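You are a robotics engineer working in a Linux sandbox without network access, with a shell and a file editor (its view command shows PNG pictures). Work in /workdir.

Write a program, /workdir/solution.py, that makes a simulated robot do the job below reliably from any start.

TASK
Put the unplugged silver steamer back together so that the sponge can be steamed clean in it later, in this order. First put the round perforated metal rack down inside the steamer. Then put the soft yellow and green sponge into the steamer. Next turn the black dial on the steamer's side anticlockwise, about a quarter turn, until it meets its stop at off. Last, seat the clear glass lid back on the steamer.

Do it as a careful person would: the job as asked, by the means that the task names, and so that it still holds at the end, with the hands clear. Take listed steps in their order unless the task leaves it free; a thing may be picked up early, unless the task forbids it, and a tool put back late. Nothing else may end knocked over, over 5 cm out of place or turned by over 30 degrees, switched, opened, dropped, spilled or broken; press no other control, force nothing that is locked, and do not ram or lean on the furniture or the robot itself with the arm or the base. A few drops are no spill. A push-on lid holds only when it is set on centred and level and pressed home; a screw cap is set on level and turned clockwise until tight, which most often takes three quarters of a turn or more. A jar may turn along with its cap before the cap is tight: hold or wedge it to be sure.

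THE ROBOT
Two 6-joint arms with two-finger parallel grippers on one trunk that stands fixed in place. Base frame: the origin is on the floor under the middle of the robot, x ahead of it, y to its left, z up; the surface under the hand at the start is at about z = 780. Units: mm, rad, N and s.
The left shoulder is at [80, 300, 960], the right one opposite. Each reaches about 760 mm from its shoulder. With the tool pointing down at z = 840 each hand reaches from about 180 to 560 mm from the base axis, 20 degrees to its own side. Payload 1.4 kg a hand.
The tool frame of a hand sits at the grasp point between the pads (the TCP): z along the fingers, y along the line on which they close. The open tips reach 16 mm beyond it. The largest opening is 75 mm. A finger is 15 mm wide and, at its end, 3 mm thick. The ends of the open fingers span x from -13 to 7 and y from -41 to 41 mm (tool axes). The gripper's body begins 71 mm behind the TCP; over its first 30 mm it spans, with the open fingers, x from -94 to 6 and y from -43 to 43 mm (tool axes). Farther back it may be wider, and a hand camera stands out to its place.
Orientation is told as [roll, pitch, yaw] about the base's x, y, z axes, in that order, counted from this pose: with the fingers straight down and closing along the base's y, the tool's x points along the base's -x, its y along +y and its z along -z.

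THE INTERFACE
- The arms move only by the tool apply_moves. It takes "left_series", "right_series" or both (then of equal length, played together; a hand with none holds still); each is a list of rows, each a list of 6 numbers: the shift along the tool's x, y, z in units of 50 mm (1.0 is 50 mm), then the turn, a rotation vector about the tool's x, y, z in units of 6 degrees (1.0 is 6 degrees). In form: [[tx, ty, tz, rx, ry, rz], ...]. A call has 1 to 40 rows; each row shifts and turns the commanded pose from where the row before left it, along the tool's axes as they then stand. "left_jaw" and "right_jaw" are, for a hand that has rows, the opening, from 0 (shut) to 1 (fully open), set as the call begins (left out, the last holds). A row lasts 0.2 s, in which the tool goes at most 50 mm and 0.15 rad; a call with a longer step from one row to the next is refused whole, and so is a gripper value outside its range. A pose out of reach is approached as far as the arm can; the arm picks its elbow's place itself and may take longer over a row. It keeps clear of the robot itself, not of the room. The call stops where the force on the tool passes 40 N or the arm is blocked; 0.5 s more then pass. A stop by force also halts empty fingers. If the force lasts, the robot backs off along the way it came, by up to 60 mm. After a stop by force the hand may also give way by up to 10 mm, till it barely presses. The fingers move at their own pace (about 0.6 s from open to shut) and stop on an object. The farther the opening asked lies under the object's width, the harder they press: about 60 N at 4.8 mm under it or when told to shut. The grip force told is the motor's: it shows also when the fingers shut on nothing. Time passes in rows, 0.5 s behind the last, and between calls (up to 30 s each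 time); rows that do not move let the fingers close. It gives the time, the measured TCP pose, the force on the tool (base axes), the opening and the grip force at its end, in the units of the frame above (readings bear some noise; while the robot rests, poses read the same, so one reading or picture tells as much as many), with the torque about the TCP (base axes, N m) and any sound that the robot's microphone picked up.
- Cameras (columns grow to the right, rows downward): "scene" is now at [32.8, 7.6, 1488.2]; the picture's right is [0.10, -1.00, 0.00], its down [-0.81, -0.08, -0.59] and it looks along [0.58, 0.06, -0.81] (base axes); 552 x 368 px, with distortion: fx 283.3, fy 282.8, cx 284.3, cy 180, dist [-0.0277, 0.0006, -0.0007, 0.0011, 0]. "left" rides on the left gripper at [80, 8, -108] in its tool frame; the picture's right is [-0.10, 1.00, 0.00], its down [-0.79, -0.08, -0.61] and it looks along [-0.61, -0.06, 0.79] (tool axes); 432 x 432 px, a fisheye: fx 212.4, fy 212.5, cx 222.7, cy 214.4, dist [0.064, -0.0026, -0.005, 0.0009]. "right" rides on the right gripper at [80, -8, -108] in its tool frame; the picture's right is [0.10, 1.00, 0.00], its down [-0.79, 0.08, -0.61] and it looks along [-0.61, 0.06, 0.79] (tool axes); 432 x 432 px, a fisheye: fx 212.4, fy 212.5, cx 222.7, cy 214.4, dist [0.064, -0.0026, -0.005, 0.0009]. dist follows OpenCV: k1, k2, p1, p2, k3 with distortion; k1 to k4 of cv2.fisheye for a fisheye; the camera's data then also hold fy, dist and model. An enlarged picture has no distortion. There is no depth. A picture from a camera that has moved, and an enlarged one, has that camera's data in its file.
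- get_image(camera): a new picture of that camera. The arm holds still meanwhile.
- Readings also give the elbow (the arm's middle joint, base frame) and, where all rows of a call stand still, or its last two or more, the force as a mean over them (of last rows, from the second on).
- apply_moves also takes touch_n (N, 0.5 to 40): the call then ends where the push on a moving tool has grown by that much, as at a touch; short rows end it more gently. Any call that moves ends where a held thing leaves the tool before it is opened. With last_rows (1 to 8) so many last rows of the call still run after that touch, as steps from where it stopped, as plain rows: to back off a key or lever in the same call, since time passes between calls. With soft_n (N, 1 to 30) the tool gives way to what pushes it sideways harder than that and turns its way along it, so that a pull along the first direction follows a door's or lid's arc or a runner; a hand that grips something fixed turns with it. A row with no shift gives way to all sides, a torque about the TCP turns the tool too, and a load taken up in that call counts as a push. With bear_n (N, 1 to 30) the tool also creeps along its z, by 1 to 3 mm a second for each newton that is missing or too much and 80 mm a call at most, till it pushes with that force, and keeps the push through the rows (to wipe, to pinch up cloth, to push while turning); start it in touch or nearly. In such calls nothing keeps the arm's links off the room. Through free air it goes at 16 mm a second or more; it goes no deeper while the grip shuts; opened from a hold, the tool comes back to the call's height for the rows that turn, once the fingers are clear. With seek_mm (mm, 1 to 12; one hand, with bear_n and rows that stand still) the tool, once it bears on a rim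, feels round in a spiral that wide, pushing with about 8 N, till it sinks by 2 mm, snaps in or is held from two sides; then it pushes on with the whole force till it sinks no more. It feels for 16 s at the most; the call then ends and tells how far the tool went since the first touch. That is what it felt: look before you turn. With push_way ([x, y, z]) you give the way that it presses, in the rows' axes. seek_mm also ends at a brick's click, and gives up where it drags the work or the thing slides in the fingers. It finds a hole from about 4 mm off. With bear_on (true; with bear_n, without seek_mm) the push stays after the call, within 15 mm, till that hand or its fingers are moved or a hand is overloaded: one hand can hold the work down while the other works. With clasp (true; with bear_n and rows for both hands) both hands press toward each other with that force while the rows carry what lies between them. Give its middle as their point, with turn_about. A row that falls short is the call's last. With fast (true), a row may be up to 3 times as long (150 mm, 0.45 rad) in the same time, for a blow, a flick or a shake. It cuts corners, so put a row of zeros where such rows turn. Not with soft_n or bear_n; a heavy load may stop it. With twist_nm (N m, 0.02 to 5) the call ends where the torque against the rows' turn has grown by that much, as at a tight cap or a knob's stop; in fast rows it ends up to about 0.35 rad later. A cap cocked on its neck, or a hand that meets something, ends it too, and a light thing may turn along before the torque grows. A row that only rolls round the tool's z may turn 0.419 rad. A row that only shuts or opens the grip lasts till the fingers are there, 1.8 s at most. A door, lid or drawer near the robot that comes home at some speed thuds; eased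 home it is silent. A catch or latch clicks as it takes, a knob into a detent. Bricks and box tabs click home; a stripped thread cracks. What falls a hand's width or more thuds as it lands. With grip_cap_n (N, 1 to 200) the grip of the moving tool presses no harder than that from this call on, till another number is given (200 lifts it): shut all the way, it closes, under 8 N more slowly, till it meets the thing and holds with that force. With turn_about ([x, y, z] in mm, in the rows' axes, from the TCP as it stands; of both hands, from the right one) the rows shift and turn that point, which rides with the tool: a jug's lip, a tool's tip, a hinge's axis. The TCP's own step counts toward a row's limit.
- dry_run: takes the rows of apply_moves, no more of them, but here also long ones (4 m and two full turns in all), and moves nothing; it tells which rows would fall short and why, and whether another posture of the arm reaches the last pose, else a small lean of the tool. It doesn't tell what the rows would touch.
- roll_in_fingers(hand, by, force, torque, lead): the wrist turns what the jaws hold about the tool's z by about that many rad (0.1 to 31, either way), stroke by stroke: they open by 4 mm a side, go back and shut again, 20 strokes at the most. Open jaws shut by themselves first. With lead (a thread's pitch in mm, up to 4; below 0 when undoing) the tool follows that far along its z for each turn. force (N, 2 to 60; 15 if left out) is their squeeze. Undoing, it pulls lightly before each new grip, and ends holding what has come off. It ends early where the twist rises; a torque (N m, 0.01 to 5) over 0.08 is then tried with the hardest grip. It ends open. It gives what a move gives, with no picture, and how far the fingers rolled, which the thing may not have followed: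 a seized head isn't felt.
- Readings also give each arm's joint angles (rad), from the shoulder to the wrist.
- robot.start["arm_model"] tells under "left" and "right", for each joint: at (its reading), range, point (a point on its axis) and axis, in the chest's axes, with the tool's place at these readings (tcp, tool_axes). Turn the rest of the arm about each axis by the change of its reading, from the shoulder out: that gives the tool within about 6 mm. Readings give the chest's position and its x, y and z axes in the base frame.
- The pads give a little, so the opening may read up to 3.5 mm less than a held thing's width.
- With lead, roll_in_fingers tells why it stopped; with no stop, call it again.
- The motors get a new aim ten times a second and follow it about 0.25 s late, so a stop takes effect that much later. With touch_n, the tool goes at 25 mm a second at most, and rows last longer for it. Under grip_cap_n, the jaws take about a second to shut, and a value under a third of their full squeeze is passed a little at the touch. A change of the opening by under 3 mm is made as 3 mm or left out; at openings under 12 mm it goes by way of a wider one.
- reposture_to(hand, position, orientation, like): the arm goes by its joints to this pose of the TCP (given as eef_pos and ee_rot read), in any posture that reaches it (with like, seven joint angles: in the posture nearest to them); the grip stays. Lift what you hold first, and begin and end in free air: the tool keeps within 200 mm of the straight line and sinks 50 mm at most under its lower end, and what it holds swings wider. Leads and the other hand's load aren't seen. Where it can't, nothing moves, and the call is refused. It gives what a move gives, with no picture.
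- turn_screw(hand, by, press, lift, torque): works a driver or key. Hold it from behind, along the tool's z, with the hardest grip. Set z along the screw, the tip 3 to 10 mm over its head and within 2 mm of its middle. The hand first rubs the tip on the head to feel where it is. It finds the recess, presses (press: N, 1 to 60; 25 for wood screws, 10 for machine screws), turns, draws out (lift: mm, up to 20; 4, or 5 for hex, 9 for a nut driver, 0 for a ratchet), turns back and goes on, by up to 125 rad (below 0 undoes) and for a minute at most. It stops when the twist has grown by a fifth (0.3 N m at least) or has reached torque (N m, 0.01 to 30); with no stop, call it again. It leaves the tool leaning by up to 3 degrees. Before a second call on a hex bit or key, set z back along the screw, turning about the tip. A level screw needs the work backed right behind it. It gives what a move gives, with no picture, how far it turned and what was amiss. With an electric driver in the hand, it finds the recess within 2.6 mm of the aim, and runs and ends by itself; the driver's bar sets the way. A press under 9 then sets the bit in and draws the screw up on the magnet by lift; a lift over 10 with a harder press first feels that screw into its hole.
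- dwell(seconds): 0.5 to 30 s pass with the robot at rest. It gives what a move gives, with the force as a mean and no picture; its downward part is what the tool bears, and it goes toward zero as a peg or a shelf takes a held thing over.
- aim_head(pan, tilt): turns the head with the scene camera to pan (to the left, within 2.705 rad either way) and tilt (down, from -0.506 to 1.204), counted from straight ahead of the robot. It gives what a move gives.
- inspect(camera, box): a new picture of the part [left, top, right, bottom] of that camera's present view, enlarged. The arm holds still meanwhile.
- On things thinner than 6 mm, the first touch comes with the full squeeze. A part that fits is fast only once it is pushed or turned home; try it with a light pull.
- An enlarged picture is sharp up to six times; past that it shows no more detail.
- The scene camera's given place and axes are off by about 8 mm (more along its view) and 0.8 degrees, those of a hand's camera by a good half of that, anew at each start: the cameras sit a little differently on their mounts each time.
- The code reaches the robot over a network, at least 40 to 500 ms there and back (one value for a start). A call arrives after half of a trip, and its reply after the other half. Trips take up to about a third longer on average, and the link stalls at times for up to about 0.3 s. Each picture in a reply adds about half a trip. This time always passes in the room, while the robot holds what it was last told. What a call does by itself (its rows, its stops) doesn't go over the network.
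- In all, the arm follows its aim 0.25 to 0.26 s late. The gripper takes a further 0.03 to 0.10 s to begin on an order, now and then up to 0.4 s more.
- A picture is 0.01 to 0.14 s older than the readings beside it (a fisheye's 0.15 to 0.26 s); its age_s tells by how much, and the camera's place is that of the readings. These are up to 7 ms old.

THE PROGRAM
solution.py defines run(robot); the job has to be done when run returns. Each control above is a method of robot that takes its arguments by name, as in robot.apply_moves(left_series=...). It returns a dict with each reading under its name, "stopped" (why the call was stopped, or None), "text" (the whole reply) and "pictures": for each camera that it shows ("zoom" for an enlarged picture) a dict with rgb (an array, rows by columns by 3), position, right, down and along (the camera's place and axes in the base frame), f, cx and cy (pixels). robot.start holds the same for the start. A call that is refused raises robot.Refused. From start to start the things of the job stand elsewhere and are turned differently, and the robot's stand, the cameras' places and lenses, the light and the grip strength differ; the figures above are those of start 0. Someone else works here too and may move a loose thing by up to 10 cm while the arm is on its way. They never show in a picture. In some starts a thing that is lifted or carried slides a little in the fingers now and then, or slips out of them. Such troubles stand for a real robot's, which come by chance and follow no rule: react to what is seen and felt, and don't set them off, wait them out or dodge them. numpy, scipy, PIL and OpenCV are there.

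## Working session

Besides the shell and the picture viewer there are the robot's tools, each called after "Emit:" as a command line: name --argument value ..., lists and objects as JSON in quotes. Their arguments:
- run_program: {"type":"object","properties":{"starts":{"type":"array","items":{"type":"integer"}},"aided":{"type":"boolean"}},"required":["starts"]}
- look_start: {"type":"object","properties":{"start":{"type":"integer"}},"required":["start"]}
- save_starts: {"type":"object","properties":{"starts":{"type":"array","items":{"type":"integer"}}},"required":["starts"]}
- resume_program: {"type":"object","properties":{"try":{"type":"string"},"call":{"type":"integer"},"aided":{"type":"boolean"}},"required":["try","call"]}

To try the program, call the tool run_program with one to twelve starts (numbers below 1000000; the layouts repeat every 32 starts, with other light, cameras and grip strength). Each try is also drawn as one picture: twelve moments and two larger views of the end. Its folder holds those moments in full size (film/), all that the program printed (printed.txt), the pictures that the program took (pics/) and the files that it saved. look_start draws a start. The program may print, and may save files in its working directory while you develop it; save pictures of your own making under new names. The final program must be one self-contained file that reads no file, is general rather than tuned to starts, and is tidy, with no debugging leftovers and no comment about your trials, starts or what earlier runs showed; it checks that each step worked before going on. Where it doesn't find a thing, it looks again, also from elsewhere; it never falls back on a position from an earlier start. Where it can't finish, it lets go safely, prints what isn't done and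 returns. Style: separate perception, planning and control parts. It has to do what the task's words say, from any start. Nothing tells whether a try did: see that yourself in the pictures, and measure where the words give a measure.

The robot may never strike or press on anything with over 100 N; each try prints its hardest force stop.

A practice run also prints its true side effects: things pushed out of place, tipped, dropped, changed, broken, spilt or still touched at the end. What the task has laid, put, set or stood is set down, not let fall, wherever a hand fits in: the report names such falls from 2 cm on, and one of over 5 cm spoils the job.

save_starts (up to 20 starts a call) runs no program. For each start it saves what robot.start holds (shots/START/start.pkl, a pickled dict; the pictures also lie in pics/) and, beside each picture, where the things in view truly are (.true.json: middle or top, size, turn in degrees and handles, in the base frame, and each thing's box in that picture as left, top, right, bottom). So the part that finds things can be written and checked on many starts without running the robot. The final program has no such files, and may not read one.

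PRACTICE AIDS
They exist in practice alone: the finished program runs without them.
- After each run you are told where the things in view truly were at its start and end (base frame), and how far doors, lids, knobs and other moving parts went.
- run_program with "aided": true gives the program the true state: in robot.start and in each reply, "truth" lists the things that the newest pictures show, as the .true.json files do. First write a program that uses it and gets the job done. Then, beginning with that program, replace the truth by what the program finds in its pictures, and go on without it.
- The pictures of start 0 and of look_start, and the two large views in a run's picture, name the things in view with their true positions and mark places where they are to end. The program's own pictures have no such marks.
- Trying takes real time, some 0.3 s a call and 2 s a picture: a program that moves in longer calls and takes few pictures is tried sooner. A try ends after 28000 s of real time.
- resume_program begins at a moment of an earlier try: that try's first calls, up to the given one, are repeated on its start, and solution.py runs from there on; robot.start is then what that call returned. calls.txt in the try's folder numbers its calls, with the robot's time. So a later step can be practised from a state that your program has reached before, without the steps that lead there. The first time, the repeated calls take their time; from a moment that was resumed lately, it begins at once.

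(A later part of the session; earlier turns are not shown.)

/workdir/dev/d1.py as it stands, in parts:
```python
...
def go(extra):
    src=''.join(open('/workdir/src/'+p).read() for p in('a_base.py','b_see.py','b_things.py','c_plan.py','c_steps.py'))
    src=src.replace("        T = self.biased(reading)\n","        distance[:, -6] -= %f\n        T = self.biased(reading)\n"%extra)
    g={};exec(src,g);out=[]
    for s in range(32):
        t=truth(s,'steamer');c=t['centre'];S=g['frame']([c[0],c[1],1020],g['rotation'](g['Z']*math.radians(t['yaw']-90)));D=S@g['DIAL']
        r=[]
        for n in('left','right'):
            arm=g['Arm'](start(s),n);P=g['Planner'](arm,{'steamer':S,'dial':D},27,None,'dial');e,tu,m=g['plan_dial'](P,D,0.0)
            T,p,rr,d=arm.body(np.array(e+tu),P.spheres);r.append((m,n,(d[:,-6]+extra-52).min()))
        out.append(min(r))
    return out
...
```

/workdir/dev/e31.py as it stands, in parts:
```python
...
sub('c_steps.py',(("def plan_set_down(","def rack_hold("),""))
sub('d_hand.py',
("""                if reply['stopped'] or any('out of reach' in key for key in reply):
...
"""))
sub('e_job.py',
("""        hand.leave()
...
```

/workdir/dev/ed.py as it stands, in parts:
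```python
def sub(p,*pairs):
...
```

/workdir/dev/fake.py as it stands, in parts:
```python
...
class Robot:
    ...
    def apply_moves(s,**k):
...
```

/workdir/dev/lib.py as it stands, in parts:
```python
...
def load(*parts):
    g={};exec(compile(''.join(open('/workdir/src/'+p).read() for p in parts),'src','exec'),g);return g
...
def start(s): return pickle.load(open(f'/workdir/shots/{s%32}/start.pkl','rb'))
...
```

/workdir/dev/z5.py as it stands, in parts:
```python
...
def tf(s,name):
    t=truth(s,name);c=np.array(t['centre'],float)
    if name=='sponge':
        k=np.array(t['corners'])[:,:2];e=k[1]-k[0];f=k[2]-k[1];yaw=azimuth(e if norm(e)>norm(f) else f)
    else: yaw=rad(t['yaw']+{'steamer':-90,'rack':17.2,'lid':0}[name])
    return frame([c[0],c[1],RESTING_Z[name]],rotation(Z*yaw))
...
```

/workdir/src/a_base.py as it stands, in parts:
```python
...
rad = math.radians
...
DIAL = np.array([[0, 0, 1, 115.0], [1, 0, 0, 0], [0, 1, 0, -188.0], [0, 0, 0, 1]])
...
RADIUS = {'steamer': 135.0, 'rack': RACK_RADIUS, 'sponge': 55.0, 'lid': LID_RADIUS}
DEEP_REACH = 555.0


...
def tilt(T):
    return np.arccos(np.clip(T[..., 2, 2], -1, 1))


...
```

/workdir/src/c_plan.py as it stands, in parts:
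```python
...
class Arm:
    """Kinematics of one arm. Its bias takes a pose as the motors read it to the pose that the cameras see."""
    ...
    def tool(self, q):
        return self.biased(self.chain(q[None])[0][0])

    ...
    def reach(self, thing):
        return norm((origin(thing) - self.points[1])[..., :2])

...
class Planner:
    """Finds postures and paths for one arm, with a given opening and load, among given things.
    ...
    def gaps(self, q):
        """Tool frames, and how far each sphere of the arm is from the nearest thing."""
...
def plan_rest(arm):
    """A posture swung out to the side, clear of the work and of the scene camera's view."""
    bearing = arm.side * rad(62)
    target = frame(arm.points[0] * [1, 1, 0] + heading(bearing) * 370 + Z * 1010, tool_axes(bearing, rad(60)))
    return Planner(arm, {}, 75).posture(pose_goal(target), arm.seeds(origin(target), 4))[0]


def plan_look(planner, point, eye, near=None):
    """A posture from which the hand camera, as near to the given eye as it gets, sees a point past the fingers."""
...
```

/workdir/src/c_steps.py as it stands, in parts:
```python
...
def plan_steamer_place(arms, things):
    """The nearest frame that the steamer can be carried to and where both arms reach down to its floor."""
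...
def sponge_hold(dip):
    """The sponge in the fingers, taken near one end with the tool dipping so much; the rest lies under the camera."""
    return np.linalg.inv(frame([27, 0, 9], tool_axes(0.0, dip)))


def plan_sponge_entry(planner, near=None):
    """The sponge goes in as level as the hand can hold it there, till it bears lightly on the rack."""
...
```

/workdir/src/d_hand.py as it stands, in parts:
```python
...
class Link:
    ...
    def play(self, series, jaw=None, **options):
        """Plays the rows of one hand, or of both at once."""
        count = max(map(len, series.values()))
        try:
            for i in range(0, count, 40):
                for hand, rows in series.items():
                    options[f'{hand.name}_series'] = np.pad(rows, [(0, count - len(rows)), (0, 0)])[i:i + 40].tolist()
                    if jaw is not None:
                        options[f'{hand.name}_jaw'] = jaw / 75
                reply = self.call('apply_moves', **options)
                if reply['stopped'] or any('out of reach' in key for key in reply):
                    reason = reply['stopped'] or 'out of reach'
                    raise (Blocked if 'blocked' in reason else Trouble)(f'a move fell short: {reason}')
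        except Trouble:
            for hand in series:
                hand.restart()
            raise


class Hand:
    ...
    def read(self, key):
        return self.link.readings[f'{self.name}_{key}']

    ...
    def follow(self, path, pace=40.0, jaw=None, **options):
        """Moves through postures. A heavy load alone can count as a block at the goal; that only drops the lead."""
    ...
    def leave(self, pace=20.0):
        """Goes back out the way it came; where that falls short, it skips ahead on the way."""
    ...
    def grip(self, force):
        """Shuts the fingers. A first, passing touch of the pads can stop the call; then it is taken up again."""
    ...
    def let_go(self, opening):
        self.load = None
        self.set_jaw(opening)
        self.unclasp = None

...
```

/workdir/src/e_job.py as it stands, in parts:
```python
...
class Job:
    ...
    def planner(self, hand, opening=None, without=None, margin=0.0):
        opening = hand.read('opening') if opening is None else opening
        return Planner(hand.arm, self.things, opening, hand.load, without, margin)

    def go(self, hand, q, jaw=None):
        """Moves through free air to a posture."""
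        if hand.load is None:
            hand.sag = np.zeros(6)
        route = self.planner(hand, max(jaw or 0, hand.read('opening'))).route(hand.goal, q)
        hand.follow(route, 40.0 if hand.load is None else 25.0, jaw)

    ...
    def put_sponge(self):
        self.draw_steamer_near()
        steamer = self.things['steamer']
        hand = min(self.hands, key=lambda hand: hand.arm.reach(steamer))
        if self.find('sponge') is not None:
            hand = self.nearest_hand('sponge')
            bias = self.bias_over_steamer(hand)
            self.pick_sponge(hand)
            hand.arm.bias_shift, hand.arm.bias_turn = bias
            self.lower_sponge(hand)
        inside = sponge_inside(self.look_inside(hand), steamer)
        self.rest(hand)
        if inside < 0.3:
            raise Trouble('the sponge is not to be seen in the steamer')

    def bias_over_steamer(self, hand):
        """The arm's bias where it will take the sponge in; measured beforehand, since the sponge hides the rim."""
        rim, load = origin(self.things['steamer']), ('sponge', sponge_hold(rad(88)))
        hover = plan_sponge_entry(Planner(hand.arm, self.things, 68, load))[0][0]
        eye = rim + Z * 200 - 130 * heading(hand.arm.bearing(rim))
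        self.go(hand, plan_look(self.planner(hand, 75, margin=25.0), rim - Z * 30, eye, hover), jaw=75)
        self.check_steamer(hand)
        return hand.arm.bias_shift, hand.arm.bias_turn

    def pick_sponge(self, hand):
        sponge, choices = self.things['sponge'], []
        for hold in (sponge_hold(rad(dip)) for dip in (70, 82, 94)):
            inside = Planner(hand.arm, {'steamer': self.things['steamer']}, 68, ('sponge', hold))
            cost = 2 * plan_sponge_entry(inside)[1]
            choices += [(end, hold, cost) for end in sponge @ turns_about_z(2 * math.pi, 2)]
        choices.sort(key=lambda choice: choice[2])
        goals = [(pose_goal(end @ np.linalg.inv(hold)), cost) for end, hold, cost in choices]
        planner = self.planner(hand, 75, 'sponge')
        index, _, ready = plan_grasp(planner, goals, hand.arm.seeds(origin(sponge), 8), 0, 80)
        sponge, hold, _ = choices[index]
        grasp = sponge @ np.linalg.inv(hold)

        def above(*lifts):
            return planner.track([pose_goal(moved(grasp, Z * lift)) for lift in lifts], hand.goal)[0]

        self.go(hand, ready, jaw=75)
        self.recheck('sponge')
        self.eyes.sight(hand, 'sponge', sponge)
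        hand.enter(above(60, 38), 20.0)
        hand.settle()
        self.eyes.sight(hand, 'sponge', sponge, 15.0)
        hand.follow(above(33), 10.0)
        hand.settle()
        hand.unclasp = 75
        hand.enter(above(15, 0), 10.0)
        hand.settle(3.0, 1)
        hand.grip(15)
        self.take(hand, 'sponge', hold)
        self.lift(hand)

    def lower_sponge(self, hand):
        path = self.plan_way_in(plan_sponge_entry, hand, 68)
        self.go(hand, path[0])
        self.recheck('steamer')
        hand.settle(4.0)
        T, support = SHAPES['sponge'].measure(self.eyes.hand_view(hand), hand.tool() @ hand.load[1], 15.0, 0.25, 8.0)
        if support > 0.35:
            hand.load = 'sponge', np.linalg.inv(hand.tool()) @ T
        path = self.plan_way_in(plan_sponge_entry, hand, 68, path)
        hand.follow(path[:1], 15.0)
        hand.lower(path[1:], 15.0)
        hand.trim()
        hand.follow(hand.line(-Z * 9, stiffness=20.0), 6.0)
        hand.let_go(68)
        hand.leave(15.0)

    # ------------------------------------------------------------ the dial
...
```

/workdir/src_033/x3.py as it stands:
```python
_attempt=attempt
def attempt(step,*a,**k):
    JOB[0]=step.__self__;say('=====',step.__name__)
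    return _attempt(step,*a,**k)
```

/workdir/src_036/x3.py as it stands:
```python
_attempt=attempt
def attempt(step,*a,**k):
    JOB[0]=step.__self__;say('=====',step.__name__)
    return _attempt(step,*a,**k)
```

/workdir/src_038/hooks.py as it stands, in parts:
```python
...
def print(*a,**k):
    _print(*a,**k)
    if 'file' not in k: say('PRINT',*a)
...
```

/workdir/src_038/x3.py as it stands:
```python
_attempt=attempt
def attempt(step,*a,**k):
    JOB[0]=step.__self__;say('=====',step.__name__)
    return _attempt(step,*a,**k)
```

View /workdir/dev/v.png

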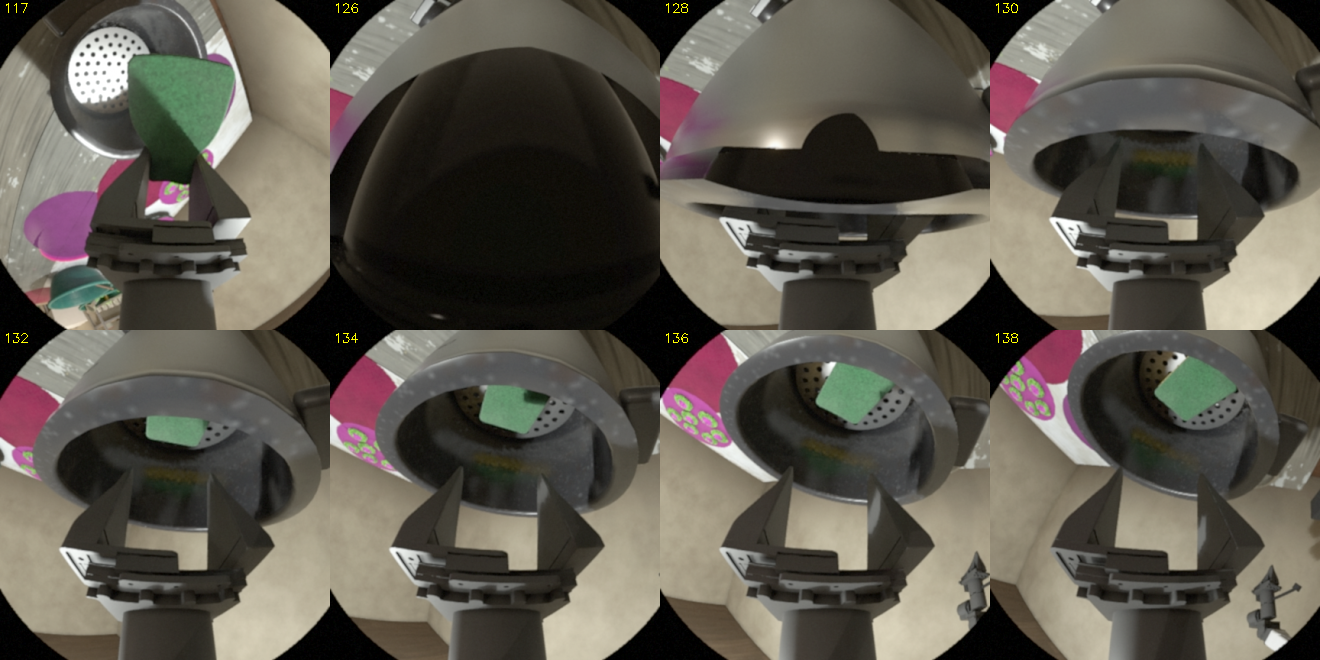

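```bash
cd /workdir; sed -n '128,133p' runs/040_start105/calls.txt; grep "TRUE steamer\|TRUE rack" runs/040_start105/trace.txt | sed -n '1,400p' | awk '{print}' | tail -32 | head -14; cat > solution.py <<'E'
import numpy as np
from scipy.spatial.transform import Rotation
def run(robot):
    def show(r):
        s=[t for t in r.get('truth',[]) if t['name']=='sponge']
        print(np.round(r['right_eef_pos']),r['right_opening'],r['right_finger_force'],[(t['centre'],t.get('corners')) for t in s],r.get('heard'))
    r=robot.start;show(r)
    for i in range(7):
        R=Rotation.from_euler('xyz',r['right_ee_rot']).as_matrix()*[-1,1,-1]
        d=R.T@np.array([-0.7,-0.2,8.0])/50
        r=robot.apply_moves(right_series=[[*(d/3),0,0,0]]*3);show(r)
    robot.get_image(camera='right');robot.get_image(camera='scene')
E
```

```text
128 291.5 s apply_moves
129 294.0 s apply_moves
130 295.7 s apply_moves
131 297.2 s apply_moves
132 303.0 s apply_moves
133 308.6 s apply_moves
      TRUE rack c [578.0, -235.0, 894.0] y -175.0 t 5
      TRUE rack c [498.0, -5.0, 1126.0] y -142.0 t 71
      TRUE rack c [498.0, -5.0, 1124.0] y -141.0 t 71
      TRUE rack c [498.0, -4.0, 1124.0] y -141.0 t 71
      TRUE rack c [498.0, -3.0, 1123.0] y -141.0 t 71
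      TRUE rack c [498.0, -2.0, 1084.0] y -139.0 t 71
      TRUE rack c [501.0, -1.0, 1018.0] y -135.0 t 72
      TRUE rack c [502.0, -2.0, 959.0] y -133.0 t 72
      TRUE rack c [503.0, 1.0, 902.0] y -129.0 t 71
      TRUE rack c [504.0, 0.0, 902.0] y -129.0 t 71
      TRUE rack c [504.0, 0.0, 895.0] y -123.0 t 64
      TRUE rack c [504.0, 0.0, 894.0] y -122.0 t 63
      TRUE rack c [494.0, -8.0, 873.0] y -92.0 t 45
      TRUE rack c [487.0, 15.0, 865.0] y -87.0 t 0
```

Emit:
resume_program --try "040_start105" --call 131 --aided true

```text
start 105: the program ran to its end; ended at 306 s after 9 calls; force stops 0; side effects: none; picture: runs/042_start105/film.png
truly, at the start (base frame, mm): steaming rack middle [581.0, -235.0, 810.0], turned -175.0 degrees; food steamer middle [530.0, 38.0, 900.0], turned -13.0 degrees; sponge middle [323.0, -331.0, 796.0]; food steamer heat dial middle [505.0, -75.0, 832.0], turned to 120.0 degrees (shut 210.0, open 0.0); food steamer lid middle [411.0, 318.0, 811.0], turned 84.0 degrees; food steamer cord middle [704.0, 78.0, 792.0]; net mat middle [697.0, -542.0, 782.0], its own corners [[848.0, -680.0, 783.0], [851.0, -407.0, 781.0], [562.0, -389.0, 781.0], [543.0, -677.0, 782.0]], 100% lying open; raw flower cracker middle [828.0, 220.0, 786.0]
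truly, at the end (base frame, mm): steaming rack middle [487.0, 15.0, 865.0], turned -87.0 degrees; food steamer middle [486.0, 17.0, 900.0], turned -13.0 degrees; sponge middle [459.0, 19.0, 911.0]; food steamer heat dial middle [460.0, -96.0, 832.0], turned to 120.0 degrees (shut 210.0, open 0.0); food steamer lid middle [411.0, 318.0, 811.0], turned 84.0 degrees; food steamer cord middle [677.0, 72.0, 791.0]; raw flower cracker middle [809.0, 128.0, 786.0]; raw flower cracker middle [828.0, 220.0, 786.0]
truly, parts that move: food steamer heat dial turns from 210 (shut) to 0 (open) degrees: 120 at the start, 120 to 120 on the way, 120 at the end
[484.  11. 932.] 67.6 0.2 [([463.0, 12.0, 911.0], [[409.0, 14.0, 911.0], [440.0, -37.0, 924.0], [517.0, 9.0, 924.0], [486.0, 61.0, 898.0]])] None
[482.  10. 932.] 67.6 0.2 [([463.0, 11.0, 911.0], [[409.0, 13.0, 924.0], [440.0, -38.0, 924.0], [517.0, 9.0, 924.0], [485.0, 60.0, 898.0]])] None
[482.  10. 939.] 67.6 0.0 [([462.0, 12.0, 912.0], [[408.0, 16.0, 899.0], [438.0, -37.0, 923.0], [516.0, 7.0, 925.0], [486.0, 60.0, 900.0]])] None
[482.  10. 949.] 67.6 0.1 [([465.0, 17.0, 920.0], [[410.0, 23.0, 910.0], [442.0, -33.0, 921.0], [519.0, 12.0, 929.0], [487.0, 68.0, 918.0]])] None
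[479.   8. 956.] 67.6 0.1 [([462.0, 16.0, 921.0], [[407.0, 20.0, 913.0], [441.0, -36.0, 921.0], [516.0, 11.0, 929.0], [483.0, 67.0, 921.0]])] None
[479.   8. 956.] 67.6 0.1 [([462.0, 16.0, 921.0], [[407.0, 20.0, 913.0], [441.0, -36.0, 921.0], [516.0, 11.0, 929.0], [483.0, 67.0, 921.0]])] None
[479.   8. 968.] 67.6 0.1 [([459.0, 19.0, 911.0], [[405.0, 15.0, 924.0], [443.0, -32.0, 898.0], [513.0, 23.0, 898.0], [476.0, 70.0, 912.0]])] None
[477.   6. 964.] 67.6 0.0 [([459.0, 19.0, 911.0], [[405.0, 15.0, 924.0], [443.0, -32.0, 898.0], [513.0, 23.0, 898.0], [476.0, 70.0, 912.0]])] None
```

```bash
cd /workdir; sed -i 's/    r=robot.start;show(r)/    r=robot.apply_moves(right_series=[[0]*6]*3,right_jaw=1.0);show(r);print(r["right_force"])/' solution.py; cd dev; cat > d2.py <<'E'
from z5 import *
for s in range(32):
    T={n:tf(s,n) for n in('steamer','rack','sponge','lid')};T['dial']=T['steamer']@DIAL;st=start(s);A=[Arm(st,n) for n in('left','right')]
    S=T['steamer']
    if max(a.reach(S) for a in A)>DEEP_REACH: S=plan_steamer_place(A,T)
    o=[]
    for op in(68,75):
        r=[]
        for d in(70,82,94):
            P=Planner(A[1],{'steamer':S},op,('sponge',sponge_hold(rad(d))));p,m=plan_sponge_entry(P);r.append((m,d,np.degrees(tilt(A[1].tool(p[-1])@P.load[1])),P.gaps(np.array(p))[1].min()))
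        o.append(min(r))
    print(s,np.round(o).astype(int).tolist(),end=' ',flush=True)
E
python d2.py
```

```text
0 [[5, 94, 30, 0], [5, 94, 30, 0]] 1 [[5, 94, 30, 0], [5, 94, 30, 0]] 2 [[5, 94, 30, 0], [5, 94, 30, 0]] 3 [[5, 94, 30, 0], [5, 94, 30, 0]] 4 [[5, 94, 30, 0], [5, 94, 30, 0]] 5 [[5, 94, 33, 0], [5, 94, 33, 0]] 6 [[5, 94, 30, 0], [5, 94, 30, 0]] 7 [[5, 94, 30, 0], [5, 94, 30, 0]] 8 [[5, 94, 30, 0], [5, 94, 30, 0]] 9 [[5, 94, 30, 0], [5, 94, 30, 0]] 10 [[5, 94, 30, 0], [5, 94, 30, 0]] 11 [[5, 94, 30, 0], [5, 94, 30, 0]] 12 [[5, 94, 30, 0], [5, 94, 30, 0]] 13 [[5, 94, 30, 0], [5, 94, 30, 0]] 14 [[5, 94, 30, 0], [5, 94, 30, 0]] 15 [[5, 94, 30, 0], [5, 94, 30, 0]] 16 [[5, 94, 30, 0], [5, 94, 30, 0]] 17 [[5, 94, 30, 0], [5, 94, 30, 0]] 18 [[5, 94, 30, 0], [5, 94, 30, 0]] 19 [[5, 94, 30, 0], [5, 94, 30, 0]] 20 [[5, 94, 30, 0], [5, 94, 30, 0]] 21 [[5, 94, 30, 0], [5, 94, 30, 0]] 22 [[5, 94, 30, 0], [5, 94, 30, 0]] 23 [[5, 94, 30, 0], [5, 94, 30, 0]] 24 [[5, 94, 30, 0], [5, 94, 30, 0]] 25 [[5, 94, 30, 0], [5, 94, 30, 0]] 26 [[5, 94, 30, 0], [5, 94, 30, 0]] 27 [[5, 94, 30, 0], [5, 94, 30, 0]] 28 [[5, 94, 30, 0], [5, 94, 30, 0]] 29 [[5, 94, 30, 0], [5, 94, 30, 0]] 30 [[5, 94, 30, 0], [5, 94, 30, 0]] 31 [[5, 94, 30, 0], [5, 94, 30, 0]] 
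```

Emit:
resume_program --try "040_start105" --call 131 --aided true

```text
start 105: the program ran to its end; ended at 308 s after 10 calls; force stops 0; side effects: none; picture: runs/043_start105/film.png
truly, at the start (base frame, mm): steaming rack middle [581.0, -235.0, 810.0], turned -175.0 degrees; food steamer middle [530.0, 38.0, 900.0], turned -13.0 degrees; sponge middle [323.0, -331.0, 796.0]; food steamer heat dial middle [505.0, -75.0, 832.0], turned to 120.0 degrees (shut 210.0, open 0.0); food steamer lid middle [411.0, 318.0, 811.0], turned 84.0 degrees; food steamer cord middle [704.0, 78.0, 792.0]; net mat middle [697.0, -542.0, 782.0], its own corners [[848.0, -680.0, 783.0], [851.0, -407.0, 781.0], [562.0, -389.0, 781.0], [543.0, -677.0, 782.0]], 100% lying open; raw flower cracker middle [828.0, 220.0, 786.0]
truly, at the end (base frame, mm): steaming rack middle [487.0, 15.0, 865.0], turned -87.0 degrees; food steamer middle [486.0, 17.0, 900.0], turned -13.0 degrees; sponge middle [463.0, 12.0, 911.0]; food steamer heat dial middle [460.0, -96.0, 832.0], turned to 120.0 degrees (shut 210.0, open 0.0); food steamer lid middle [411.0, 318.0, 811.0], turned 84.0 degrees; food steamer cord middle [677.0, 72.0, 791.0]; raw flower cracker middle [809.0, 128.0, 786.0]; raw flower cracker middle [828.0, 220.0, 786.0]
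truly, parts that move: food steamer heat dial turns from 210 (shut) to 0 (open) degrees: 120 at the start, 120 to 120 on the way, 120 at the end
[484.  11. 932.] 74.7 0.1 [([463.0, 12.0, 911.0], [[409.0, 14.0, 911.0], [440.0, -37.0, 924.0], [517.0, 10.0, 924.0], [486.0, 61.0, 924.0]])] None
[1.6, 2.2, 3.6]
[482.  10. 933.] 74.7 0.0 [([463.0, 12.0, 911.0], [[409.0, 14.0, 911.0], [440.0, -37.0, 924.0], [517.0, 10.0, 924.0], [486.0, 61.0, 924.0]])] None
[481.   9. 940.] 74.7 0.1 [([463.0, 12.0, 911.0], [[409.0, 14.0, 911.0], [440.0, -37.0, 898.0], [517.0, 10.0, 924.0], [486.0, 61.0, 924.0]])] None
[481.   8. 948.] 74.7 0.0 [([463.0, 12.0, 911.0], [[409.0, 14.0, 911.0], [440.0, -37.0, 924.0], [517.0, 10.0, 924.0], [486.0, 61.0, 924.0]])] None
[479.   8. 953.] 74.7 0.1 [([463.0, 12.0, 911.0], [[409.0, 14.0, 911.0], [440.0, -37.0, 924.0], [517.0, 10.0, 924.0], [486.0, 61.0, 924.0]])] None
[479.   8. 960.] 74.7 0.0 [([463.0, 12.0, 911.0], [[409.0, 14.0, 911.0], [440.0, -37.0, 924.0], [517.0, 10.0, 924.0], [486.0, 61.0, 924.0]])] None
[480.   9. 966.] 74.7 0.1 [([463.0, 12.0, 911.0], [[409.0, 14.0, 911.0], [440.0, -37.0, 924.0], [517.0, 10.0, 924.0], [486.0, 61.0, 924.0]])] None
[475.   5. 969.] 74.7 0.1 [([463.0, 12.0, 911.0], [[409.0, 14.0, 911.0], [440.0, -37.0, 924.0], [517.0, 10.0, 924.0], [486.0, 61.0, 924.0]])] None
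```

```bash
cd /workdir/dev; python - <<'E'
from ed import sub
sub('a_base.py',("DEEP_REACH = 555.0","DEEP_REACH = 555.0\nFULL_OPENING = 75.0"))
sub('c_plan.py',("Planner(arm, {}, 75)","Planner(arm, {}, FULL_OPENING)"))
sub('d_hand.py',("jaw / 75","jaw / FULL_OPENING"))
sub('e_job.py',("self.things, 68, load","self.things, FULL_OPENING, load"),
("""        self.go(hand, plan_look(self.planner(hand, 75, margin=25.0), rim - Z * 30, eye, hover), jaw=75)
""","""        look = plan_look(self.planner(hand, FULL_OPENING, margin=25.0), rim - Z * 30, eye, hover)
        self.go(hand, look, jaw=FULL_OPENING)
"""),
("}, 68, ('sponge', hold))","}, FULL_OPENING, ('sponge', hold))"),
("self.planner(hand, 75, 'sponge')","self.planner(hand, FULL_OPENING, 'sponge')"),
("self.go(hand, ready, jaw=75)","self.go(hand, ready, jaw=FULL_OPENING)"),
("hand.unclasp = 75","hand.unclasp = FULL_OPENING"),
("plan_sponge_entry, hand, 68","plan_sponge_entry, hand, FULL_OPENING"),
("""        hand.let_go(68)
        hand.leave(15.0)
""","""
    def release_sponge(self, hand):
        \"\"\"Opens wide and rises just clear; shutting the fingers there tells whether the sponge has come along.\"\"\"
        down = hand.goal
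        hand.let_go(FULL_OPENING)
        hand.follow(hand.way_back[:1], 8.0)
        hand.grip(15)
        if hand.read('opening') > 3:
            hand.follow([down], 8.0)
            hand.let_go(FULL_OPENING)
        hand.leave(15.0)
"""),
("""            self.lower_sponge(hand)
""","""            self.lower_sponge(hand)
            self.release_sponge(hand)
"""))
E
./tr.sh 040 104 turn_dial | grep -v "plan_dial" | head -50; python - <<'E'
from lib import *
r='039_start104'
fs=sorted(glob.glob(f'/workdir/runs/{r}/pics/*_zoom.png'));print([os.path.basename(f)[:3] for f in fs]);print(open(f'/workdir/runs/{r}/printed.txt').read())
E
```

```text
===== turn_dial
 109 fit steamer measure<find 0.66 [470.3 -53. 1021.9] yaw 180 tilt 0.6 high 100 off [-4. 1. 2.] [0. 1. -90.]
 110 l go<read_dial [297 -45 907][-5 50 -17] lag [0 0 0] 0.2 sag [0 0 0 0 0 0] F [0 5 1] op 26.9
 dial_turn 0.58 turn -5
 113 l go<twist [310 -49 872][28 26 98] lag [0 0 -1] 0.3 sag [0 0 0 0 0 0] F [0 6 1] op 26.9
 116 fit dial sight<twist 0.36 [336.4 -65.7 833.7] yaw -90 tilt 91.8 high -0 off [-19. -14. 2.] [2. -2. 0.]
 117 l twist<turn_dial [322 -50 840][29 36 105] lag [-1 0 -1] 0.3 sag [0 0 0 0 0 0] F [-1 4 0] op 26.9
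 119 fit dial sight<twist 0.45 [355.3 -51. 831.4] yaw -91 tilt 91.0 high -1 off [0. 1. -1.] [1. -1. -1.]
 120 l twist<turn_dial [331 -49 840][28 32 103] lag [0 0 -1] 0.4 sag [0 0 0 0 0 0] F [-1 -2 0] op 26.9
 121 l twist<turn_dial [337 -41 831][27 23 101] lag [6 -4 4] 3.0 sag [0 0 0 0 0 0] F [-4 -6 0] op 26.9
 122 l settle<twist [338 -51 835][25 24 96] lag [6 7 1] 2.3 sag [-1 0 -1 -1 1 0] F [-6 4 0] op 26.7
 TRUE dial c [353, -55, 832] n 119.7
 123 l jaw grip<twist [341 -52 838][25 23 95] op 11.5
 TRUE dial c [353, -55, 832] n 210.0
 !! 124 None [('heard', 'click, click')]
 124 l twist<turn_dial [340 -55 842][15 26 -9] lag [3 0 0] 3.3 sag [-1 0 -1 -1 1 0] F [-2 -5 -1] op 10.8
 TRUE dial c [353, -55, 832] n 203.4
 125 l twist<turn_dial [340 -55 841][18 27 1] lag [5 -2 -2] 2.6 sag [-1 0 -1 -1 1 0] F [-3 9 0] op 10.3
 TRUE dial c [353, -55, 832] n 209.5
 126 l jaw let_go<twist [349 -61 843][18 27 -2] op 27.6
 TRUE dial c [353, -55, 832] n 209.9
 127 l leave<twist [346 -60 886][18 19 -9] lag [-8 5 -5] 2.4 sag [-1 0 -1 -1 1 0] F [1 0 -3] op 27.4
 128 l go<read_dial [292 -81 895][20 43 57] lag [-2 1 2] 0.6 sag [0 0 0 0 0 0] F [-1 5 -1] op 27.4
 dial_turn 0.67 turn 89
 131 l go<rest [234 625 1008][61 60 0] lag [-1 1 2] 0.5 sag [0 0 0 0 0 0] F [2 2 0] op 27.4
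['011', '014', '016', '018', '020', '027', '040', '044', '065', '080', '085', '087', '122', '126', '129', '134', '138', '153', '156', '161', '165', '178', '181', '186', '190', '202', '206', '208', '221', '223', '227', '229', '234', '240']
turn_dial: the fingers missed the dial's bar
turn_dial: the fingers missed the dial's bar
```

```bash
cd /workdir/dev; for d in ../runs/03[0-9]_* ../runs/040_*; do [ -f $d/trace.txt ] && awk -v r=${d##*/} '/^=====/{p=($2=="turn_dial")} p' $d/trace.txt | grep -B6 "jaw grip<twist" | grep "twist<turn_dial\|settle<twist\|grip<twist" | tail -3 | sed 's/  */ /g; s/\[ /[/g' | awk -v r=${d##*/} '{s=$0; if (match(s,/lag \[[^]]*\] [0-9.]*/)) o=o" | "$3" "substr(s,RSTART+4,RLENGTH-4); else o=o" op "$NF} END{if(o) print r,o}'; done | sed 's/<[a-z_]*//g' | awk '{n=split($0,a,/[][]/); m=0; for(i=2;i<=n;i+=2){split(a[i],b," "); v=sqrt(b[1]^2+b[2]^2+b[3]^2); if(v>m)m=v} if(m>5.5) print}'; grep -h "PRINT turn_dial" ../runs/03*/trace.txt | sort | uniq -c
```

```text
034_start51  | twist [-1 1 -8] 0.9 | settle [-1 2 -1] 0.5 op 9.0
034_start72  | twist [8 -1 3] 2.3 | settle [8 -3 3] 1.9 op 11.4
037_start77  op 21.3 | twist [-2 -2 -6] 1.7 op 9.8
037_start88  | twist [-1 1 -6] 0.8 | settle [-1 1 -1] 0.2 op 9.7
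037_start91  | twist [2 4 4] 1.7 | settle [0 1 -2] 0.4 op 9.9
040_start104  | twist [6 -4 4] 3.0 | settle [6 7 1] 2.3 op 11.5
040_start96  | twist [0 0 7] 0.4 | settle [0 0 4] 0.3 op 9.8
      3 PRINT turn_dial: a move fell short: out of reach
      1 PRINT turn_dial: a move fell short: stopped in row 3 (right hand): the arm was blocked (forearm on something outside); the commanded pose is now the measured one
      2 PRINT turn_dial: a move fell short: stopped in row 3 (right hand): the arm was blocked; the commanded pose is now the measured one
      2 PRINT turn_dial: a move fell short: stopped in row 5 (right hand): the arm was blocked; the commanded pose is now the measured one
      3 PRINT turn_dial: the fingers missed the dial's bar
      3 PRINT turn_dial: the left hand does not see the dial on this side
      3 PRINT turn_dial: the right hand does not see the dial on this side
```

```bash
cd /workdir; ./mk.sh hooks.py x3.py
```

```text
(no output)
```

Emit:
run_program --starts '[105,91,94,97,107,108,109,110,111,112,113,114]' --aided true

```text
start 105: the program ran to its end; ended at 507 s after 223 calls; force stops 0; side effects: none; picture: runs/044_start105/film.png
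truly, at the start (base frame, mm): steaming rack middle [581.0, -235.0, 810.0], turned -175.0 degrees; food steamer middle [530.0, 38.0, 900.0], turned -13.0 degrees; sponge middle [323.0, -331.0, 796.0]; food steamer heat dial middle [505.0, -75.0, 832.0], turned to 120.0 degrees (shut 210.0, open 0.0); food steamer lid middle [411.0, 318.0, 811.0], turned 84.0 degrees; food steamer cord middle [704.0, 78.0, 792.0]; net mat middle [697.0, -542.0, 782.0], its own corners [[848.0, -680.0, 783.0], [851.0, -407.0, 781.0], [562.0, -389.0, 781.0], [543.0, -677.0, 782.0]], 100% lying open; raw flower cracker middle [828.0, 220.0, 786.0]
truly, at the end (base frame, mm): food steamer middle [530.0, 42.0, 900.0], turned -13.0 degrees; food steamer heat dial middle [503.0, -71.0, 832.0], turned to 209.6 degrees (shut 210.0, open 0.0); food steamer lid middle [530.0, 41.0, 1045.0], turned 23.0 degrees
truly, parts that move: food steamer heat dial turns from 210 (shut) to 0 (open) degrees: 120 at the start, 119.3 to 210 on the way, 209.6 at the end

start 91: the program ran to its end; ended at 543 s after 243 calls; force stops 0; side effects: none; picture: runs/044_start91/film.png
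truly, at the start (base frame, mm): steaming rack middle [572.0, -214.0, 810.0], turned 21.0 degrees; food steamer middle [553.0, 50.0, 900.0], turned -90.0 degrees; sponge middle [354.0, -217.0, 796.0]; food steamer heat dial middle [438.0, 50.0, 832.0], turned to 120.0 degrees (shut 210.0, open 0.0); food steamer lid middle [479.0, 351.0, 811.0], turned -7.0 degrees; net mat middle [697.0, -492.0, 782.0], its own corners [[848.0, -630.0, 783.0], [851.0, -357.0, 781.0], [562.0, -339.0, 781.0], [543.0, -627.0, 782.0]], 100% lying open; food steamer plug middle [721.0, -30.0, 801.0], turned 89.0 degrees; raw flower cracker middle [828.0, 270.0, 786.0]; food steamer cord middle [765.0, 77.0, 793.0]; raw flower cracker middle [809.0, 178.0, 786.0]
truly, at the end (base frame, mm): food steamer middle [560.0, 53.0, 900.0], turned -90.0 degrees; food steamer heat dial middle [445.0, 53.0, 832.0], turned to 209.6 degrees (shut 210.0, open 0.0); food steamer lid middle [559.0, 53.0, 1045.0], turned -73.0 degrees
truly, parts that move: food steamer heat dial turns from 210 (shut) to 0 (open) degrees: 120 at the start, 118.9 to 210 on the way, 209.6 at the end

start 94: the program ran to its end; ended at 623 s after 250 calls; force stops 0; side effects: none; picture: runs/044_start94/film.png
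truly, at the start (base frame, mm): steaming rack middle [694.0, -281.0, 810.0], turned 11.0 degrees; food steamer middle [653.0, 0.0, 900.0], turned -90.0 degrees; sponge middle [481.0, -225.0, 796.0]; food steamer heat dial middle [538.0, 0.0, 832.0], turned to 120.0 degrees (shut 210.0, open 0.0); food steamer lid middle [427.0, 286.0, 811.0], turned -173.0 degrees
truly, at the end (base frame, mm): food steamer middle [648.0, -2.0, 900.0], turned -89.0 degrees; food steamer heat dial middle [533.0, -3.0, 832.0], turned to 209.9 degrees (shut 210.0, open 0.0); food steamer lid middle [649.0, -2.0, 1045.0], turned 137.0 degrees
truly, parts that move: food steamer heat dial turns from 210 (shut) to 0 (open) degrees: 120 at the start, 118.6 to 210 on the way, 209.9 at the end

start 97: the program ran to its end; ended at 445 s after 184 calls; force stops 0; side effects: none; picture: runs/044_start97/film.png
truly, at the start (base frame, mm): steaming rack middle [475.0, -319.0, 810.0], turned 173.0 degrees; food steamer middle [415.0, -40.0, 900.0], turned -8.0 degrees; sponge middle [307.0, -412.0, 796.0]; food steamer heat dial middle [399.0, -154.0, 832.0], turned to 120.0 degrees (shut 210.0, open 0.0); food steamer lid middle [475.0, 238.0, 811.0], turned 2.0 degrees; food steamer plug middle [723.0, -130.0, 801.0], turned 91.0 degrees; food steamer cord middle [617.0, -12.0, 788.0]; net mat middle [697.0, -592.0, 782.0], its own corners [[848.0, -730.0, 783.0], [851.0, -457.0, 781.0], [562.0, -439.0, 781.0], [543.0, -727.0, 782.0]], 100% lying open
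truly, at the end (base frame, mm): food steamer middle [414.0, -41.0, 900.0], turned -9.0 degrees; food steamer heat dial middle [397.0, -155.0, 832.0], turned to 210.0 degrees (shut 210.0, open 0.0); food steamer lid middle [412.0, -40.0, 1045.0], turned 20.0 degrees
truly, parts that move: food steamer heat dial turns from 210 (shut) to 0 (open) degrees: 120 at the start, 118.7 to 210 on the way, 210 at the end
put_lid: the lid has been moved

start 107: the program ran to its end; ended at 753 s after 342 calls; force stops 1, the hardest at 40 N; side effects: none; picture: runs/044_start107/film.png
truly, at the start (base frame, mm): steaming rack middle [672.0, -274.0, 810.0], turned 171.0 degrees; food steamer middle [581.0, -26.0, 900.0], turned -87.0 degrees; sponge middle [364.0, -299.0, 796.0]; food steamer heat dial middle [466.0, -33.0, 832.0], turned to 120.0 degrees (shut 210.0, open 0.0); food steamer lid middle [525.0, 295.0, 811.0], turned 21.0 degrees
truly, at the end (base frame, mm): food steamer middle [590.0, -34.0, 900.0], turned -86.0 degrees; food steamer heat dial middle [475.0, -41.0, 832.0], turned to 210.0 degrees (shut 210.0, open 0.0); food steamer lid middle [591.0, -34.0, 1045.0], turned -44.0 degrees
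truly, parts that move: food steamer heat dial turns from 210 (shut) to 0 (open) degrees: 120 at the start, 119.7 to 210 on the way, 210 at the end
put_rack: a move fell short: stopped in row 5 (right hand): the force on the tool passed its limit at 40 N (the readings are from after the stop); the commanded pose is now the measured one
return_steamer: a move fell short: stopped in row 1 (right hand): the held thing left the tool; the commanded pose is now the measured one
return_steamer: a move fell short: stopped in row 7 (right hand): the held thing left the tool; the commanded pose is now the measured one
put_lid: a move fell short: stopped in row 7 (left hand): the held thing left the tool; the commanded pose is now the measured one

start 108: the program ran to its end; ended at 568 s after 222 calls; force stops 0; side effects: none; picture: runs/044_start108/film.png
truly, at the start (base frame, mm): steaming rack middle [643.0, -277.0, 810.0], turned 103.0 degrees; food steamer middle [594.0, -11.0, 900.0], turned -24.0 degrees; sponge middle [442.0, -279.0, 796.0]; food steamer heat dial middle [547.0, -116.0, 832.0], turned to 120.0 degrees (shut 210.0, open 0.0); food steamer lid middle [438.0, 294.0, 811.0], turned -87.0 degrees
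truly, at the end (base frame, mm): food steamer middle [610.0, -16.0, 900.0], turned -24.0 degrees; food steamer heat dial middle [563.0, -121.0, 832.0], turned to 210.0 degrees (shut 210.0, open 0.0); food steamer lid middle [611.0, -17.0, 1045.0], turned -149.0 degrees
truly, parts that move: food steamer heat dial turns from 210 (shut) to 0 (open) degrees: 120 at the start, 119.3 to 210 on the way, 210 at the end

start 109: the program ran to its end; ended at 413 s after 185 calls; force stops 0; side effects: none; picture: runs/044_start109/film.png
truly, at the start (base frame, mm): steaming rack middle [597.0, -358.0, 810.0], turned 84.0 degrees; food steamer middle [445.0, -47.0, 900.0], turned -142.0 degrees; sponge middle [321.0, -351.0, 796.0]; food steamer heat dial middle [375.0, 44.0, 832.0], turned to 120.0 degrees (shut 210.0, open 0.0); food steamer lid middle [374.0, 239.0, 811.0], turned -89.0 degrees; net mat middle [697.0, -592.0, 782.0], its own corners [[848.0, -730.0, 783.0], [851.0, -457.0, 781.0], [562.0, -439.0, 781.0], [543.0, -727.0, 782.0]], 100% lying open
truly, at the end (base frame, mm): food steamer middle [442.0, -50.0, 900.0], turned -139.0 degrees; food steamer heat dial middle [367.0, 38.0, 832.0], turned to 209.8 degrees (shut 210.0, open 0.0); food steamer lid middle [440.0, -51.0, 1045.0], turned -43.0 degrees
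truly, parts that move: food steamer heat dial turns from 210 (shut) to 0 (open) degrees: 120 at the start, 118.9 to 210 on the way, 209.8 at the end
turn_dial: the fingers missed the dial's bar

start 110: the program ran to its end; ended at 501 s after 222 calls; force stops 0; side effects: none; picture: runs/044_start110/film.png
truly, at the start (base frame, mm): steaming rack middle [623.0, -272.0, 810.0], turned 100.0 degrees; food steamer middle [591.0, -8.0, 900.0], turned -100.0 degrees; sponge middle [351.0, -219.0, 796.0]; food steamer heat dial middle [477.0, 12.0, 832.0], turned to 120.0 degrees (shut 210.0, open 0.0); food steamer lid middle [460.0, 304.0, 811.0], turned -103.0 degrees; net mat middle [747.0, -542.0, 782.0], its own corners [[898.0, -680.0, 783.0], [901.0, -407.0, 781.0], [612.0, -389.0, 781.0], [593.0, -677.0, 782.0]], 100% lying open
truly, at the end (base frame, mm): food steamer middle [599.0, -6.0, 900.0], turned -100.0 degrees; food steamer heat dial middle [486.0, 14.0, 832.0], turned to 209.4 degrees (shut 210.0, open 0.0); food steamer lid middle [598.0, -7.0, 1045.0], turned -152.0 degrees
truly, parts that move: food steamer heat dial turns from 210 (shut) to 0 (open) degrees: 120 at the start, 118.4 to 210 on the way, 209.4 at the end

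start 111: the program ran to its end; ended at 502 s after 230 calls; force stops 0; side effects: none; picture: runs/044_start111/film.png
truly, at the start (base frame, mm): steaming rack middle [628.0, -262.0, 810.0], turned -33.0 degrees; food steamer middle [587.0, 40.0, 900.0], turned -72.0 degrees; sponge middle [406.0, -247.0, 796.0]; food steamer heat dial middle [478.0, 4.0, 832.0], turned to 120.0 degrees (shut 210.0, open 0.0); food steamer lid middle [411.0, 327.0, 811.0], turned -180.0 degrees; net mat middle [747.0, -542.0, 782.0], its own corners [[898.0, -680.0, 783.0], [901.0, -407.0, 781.0], [612.0, -389.0, 781.0], [593.0, -677.0, 782.0]], 100% lying open; food steamer plug middle [770.0, -80.0, 801.0], turned 90.0 degrees
truly, at the end (base frame, mm): food steamer middle [595.0, 44.0, 900.0], turned -73.0 degrees; food steamer heat dial middle [485.0, 10.0, 832.0], turned to 209.3 degrees (shut 210.0, open 0.0); food steamer lid middle [595.0, 44.0, 1045.0], turned 115.0 degrees
truly, parts that move: food steamer heat dial turns from 210 (shut) to 0 (open) degrees: 120 at the start, 118.3 to 210 on the way, 209.3 at the end

start 112: the program ran to its end; ended at 908 s after 391 calls; force stops 0; side effects: none; picture: runs/044_start112/film.png
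truly, at the start (base frame, mm): steaming rack middle [626.0, -234.0, 810.0], turned -106.0 degrees; food steamer middle [603.0, 50.0, 900.0], turned -90.0 degrees; sponge middle [340.0, -209.0, 796.0]; food steamer heat dial middle [488.0, 50.0, 832.0], turned to 120.0 degrees (shut 210.0, open 0.0); food steamer lid middle [394.0, 334.0, 811.0], turned 160.0 degrees; net mat middle [747.0, -492.0, 782.0], its own corners [[898.0, -630.0, 783.0], [901.0, -357.0, 781.0], [612.0, -339.0, 781.0], [593.0, -627.0, 782.0]], 100% lying open
truly, at the end (base frame, mm): food steamer middle [595.0, 52.0, 900.0], turned -87.0 degrees; food steamer heat dial middle [480.0, 46.0, 832.0], turned to 210.0 degrees (shut 210.0, open 0.0); food steamer lid middle [592.0, 51.0, 1045.0], turned 100.0 degrees
truly, parts that move: food steamer heat dial turns from 210 (shut) to 0 (open) degrees: 120 at the start, 119.1 to 210 on the way, 210 at the end
put_rack: a move fell short: stopped in row 6 (left hand): the held thing left the tool; the commanded pose is now the measured one
put_rack: a move fell short: stopped in row 7 (left hand): the held thing left the tool; the commanded pose is now the measured one
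return_steamer: a move fell short: stopped in row 7 (right hand): the held thing left the tool; the commanded pose is now the measured one
return_steamer: a move fell short: stopped in row 1 (right hand): the held thing left the tool; the commanded pose is now the measured one
return_steamer: a move fell short: stopped in row 5 (left hand): the held thing left the tool; the commanded pose is now the measured one

start 113: the program ran to its end; ended at 745 s after 336 calls; force stops 0; side effects: none; picture: runs/044_start113/film.png
truly, at the start (base frame, mm): steaming rack middle [662.0, -306.0, 810.0], turned 3.0 degrees; food steamer middle [607.0, 11.0, 900.0], turned -90.0 degrees; sponge middle [509.0, -347.0, 796.0]; food steamer heat dial middle [492.0, 11.0, 832.0], turned to 120.0 degrees (shut 210.0, open 0.0); food steamer lid middle [494.0, 290.0, 811.0], turned 172.0 degrees
truly, at the end (base frame, mm): food steamer middle [599.0, 14.0, 900.0], turned -89.0 degrees; food steamer heat dial middle [484.0, 11.0, 832.0], turned to 209.9 degrees (shut 210.0, open 0.0); food steamer lid middle [597.0, 14.0, 1045.0], turned 120.0 degrees
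truly, parts that move: food steamer heat dial turns from 210 (shut) to 0 (open) degrees: 120 at the start, 119 to 210 on the way, 209.9 at the end
put_rack: a move fell short: stopped in row 8 (left hand): the held thing left the tool; the commanded pose is now the measured one
return_steamer: a move fell short: stopped in row 6 (right hand): the held thing left the tool; the commanded pose is now the measured one
return_steamer: a move fell short: stopped in row 4 (left hand): the held thing left the tool; the commanded pose is now the measured one

start 114: the program ran to its end; ended at 567 s after 245 calls; force stops 0; side effects: none; picture: runs/044_start114/film.png
truly, at the start (base frame, mm): steaming rack middle [628.0, -223.0, 810.0], turned -52.0 degrees; food steamer middle [603.0, 50.0, 900.0], turned -90.0 degrees; sponge middle [422.0, -299.0, 796.0]; food steamer heat dial middle [488.0, 50.0, 832.0], turned to 120.0 degrees (shut 210.0, open 0.0); food steamer lid middle [372.0, 300.0, 811.0], turned 96.0 degrees; net mat middle [747.0, -492.0, 782.0], its own corners [[898.0, -630.0, 783.0], [901.0, -357.0, 781.0], [612.0, -339.0, 781.0], [593.0, -627.0, 782.0]], 100% lying open
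truly, at the end (base frame, mm): food steamer middle [607.0, 57.0, 900.0], turned -88.0 degrees; food steamer heat dial middle [492.0, 53.0, 832.0], turned to 210.0 degrees (shut 210.0, open 0.0); food steamer lid middle [607.0, 56.0, 1045.0], turned 51.0 degrees
truly, parts that move: food steamer heat dial turns from 210 (shut) to 0 (open) degrees: 120 at the start, 118.4 to 210 on the way, 210 at the end
```

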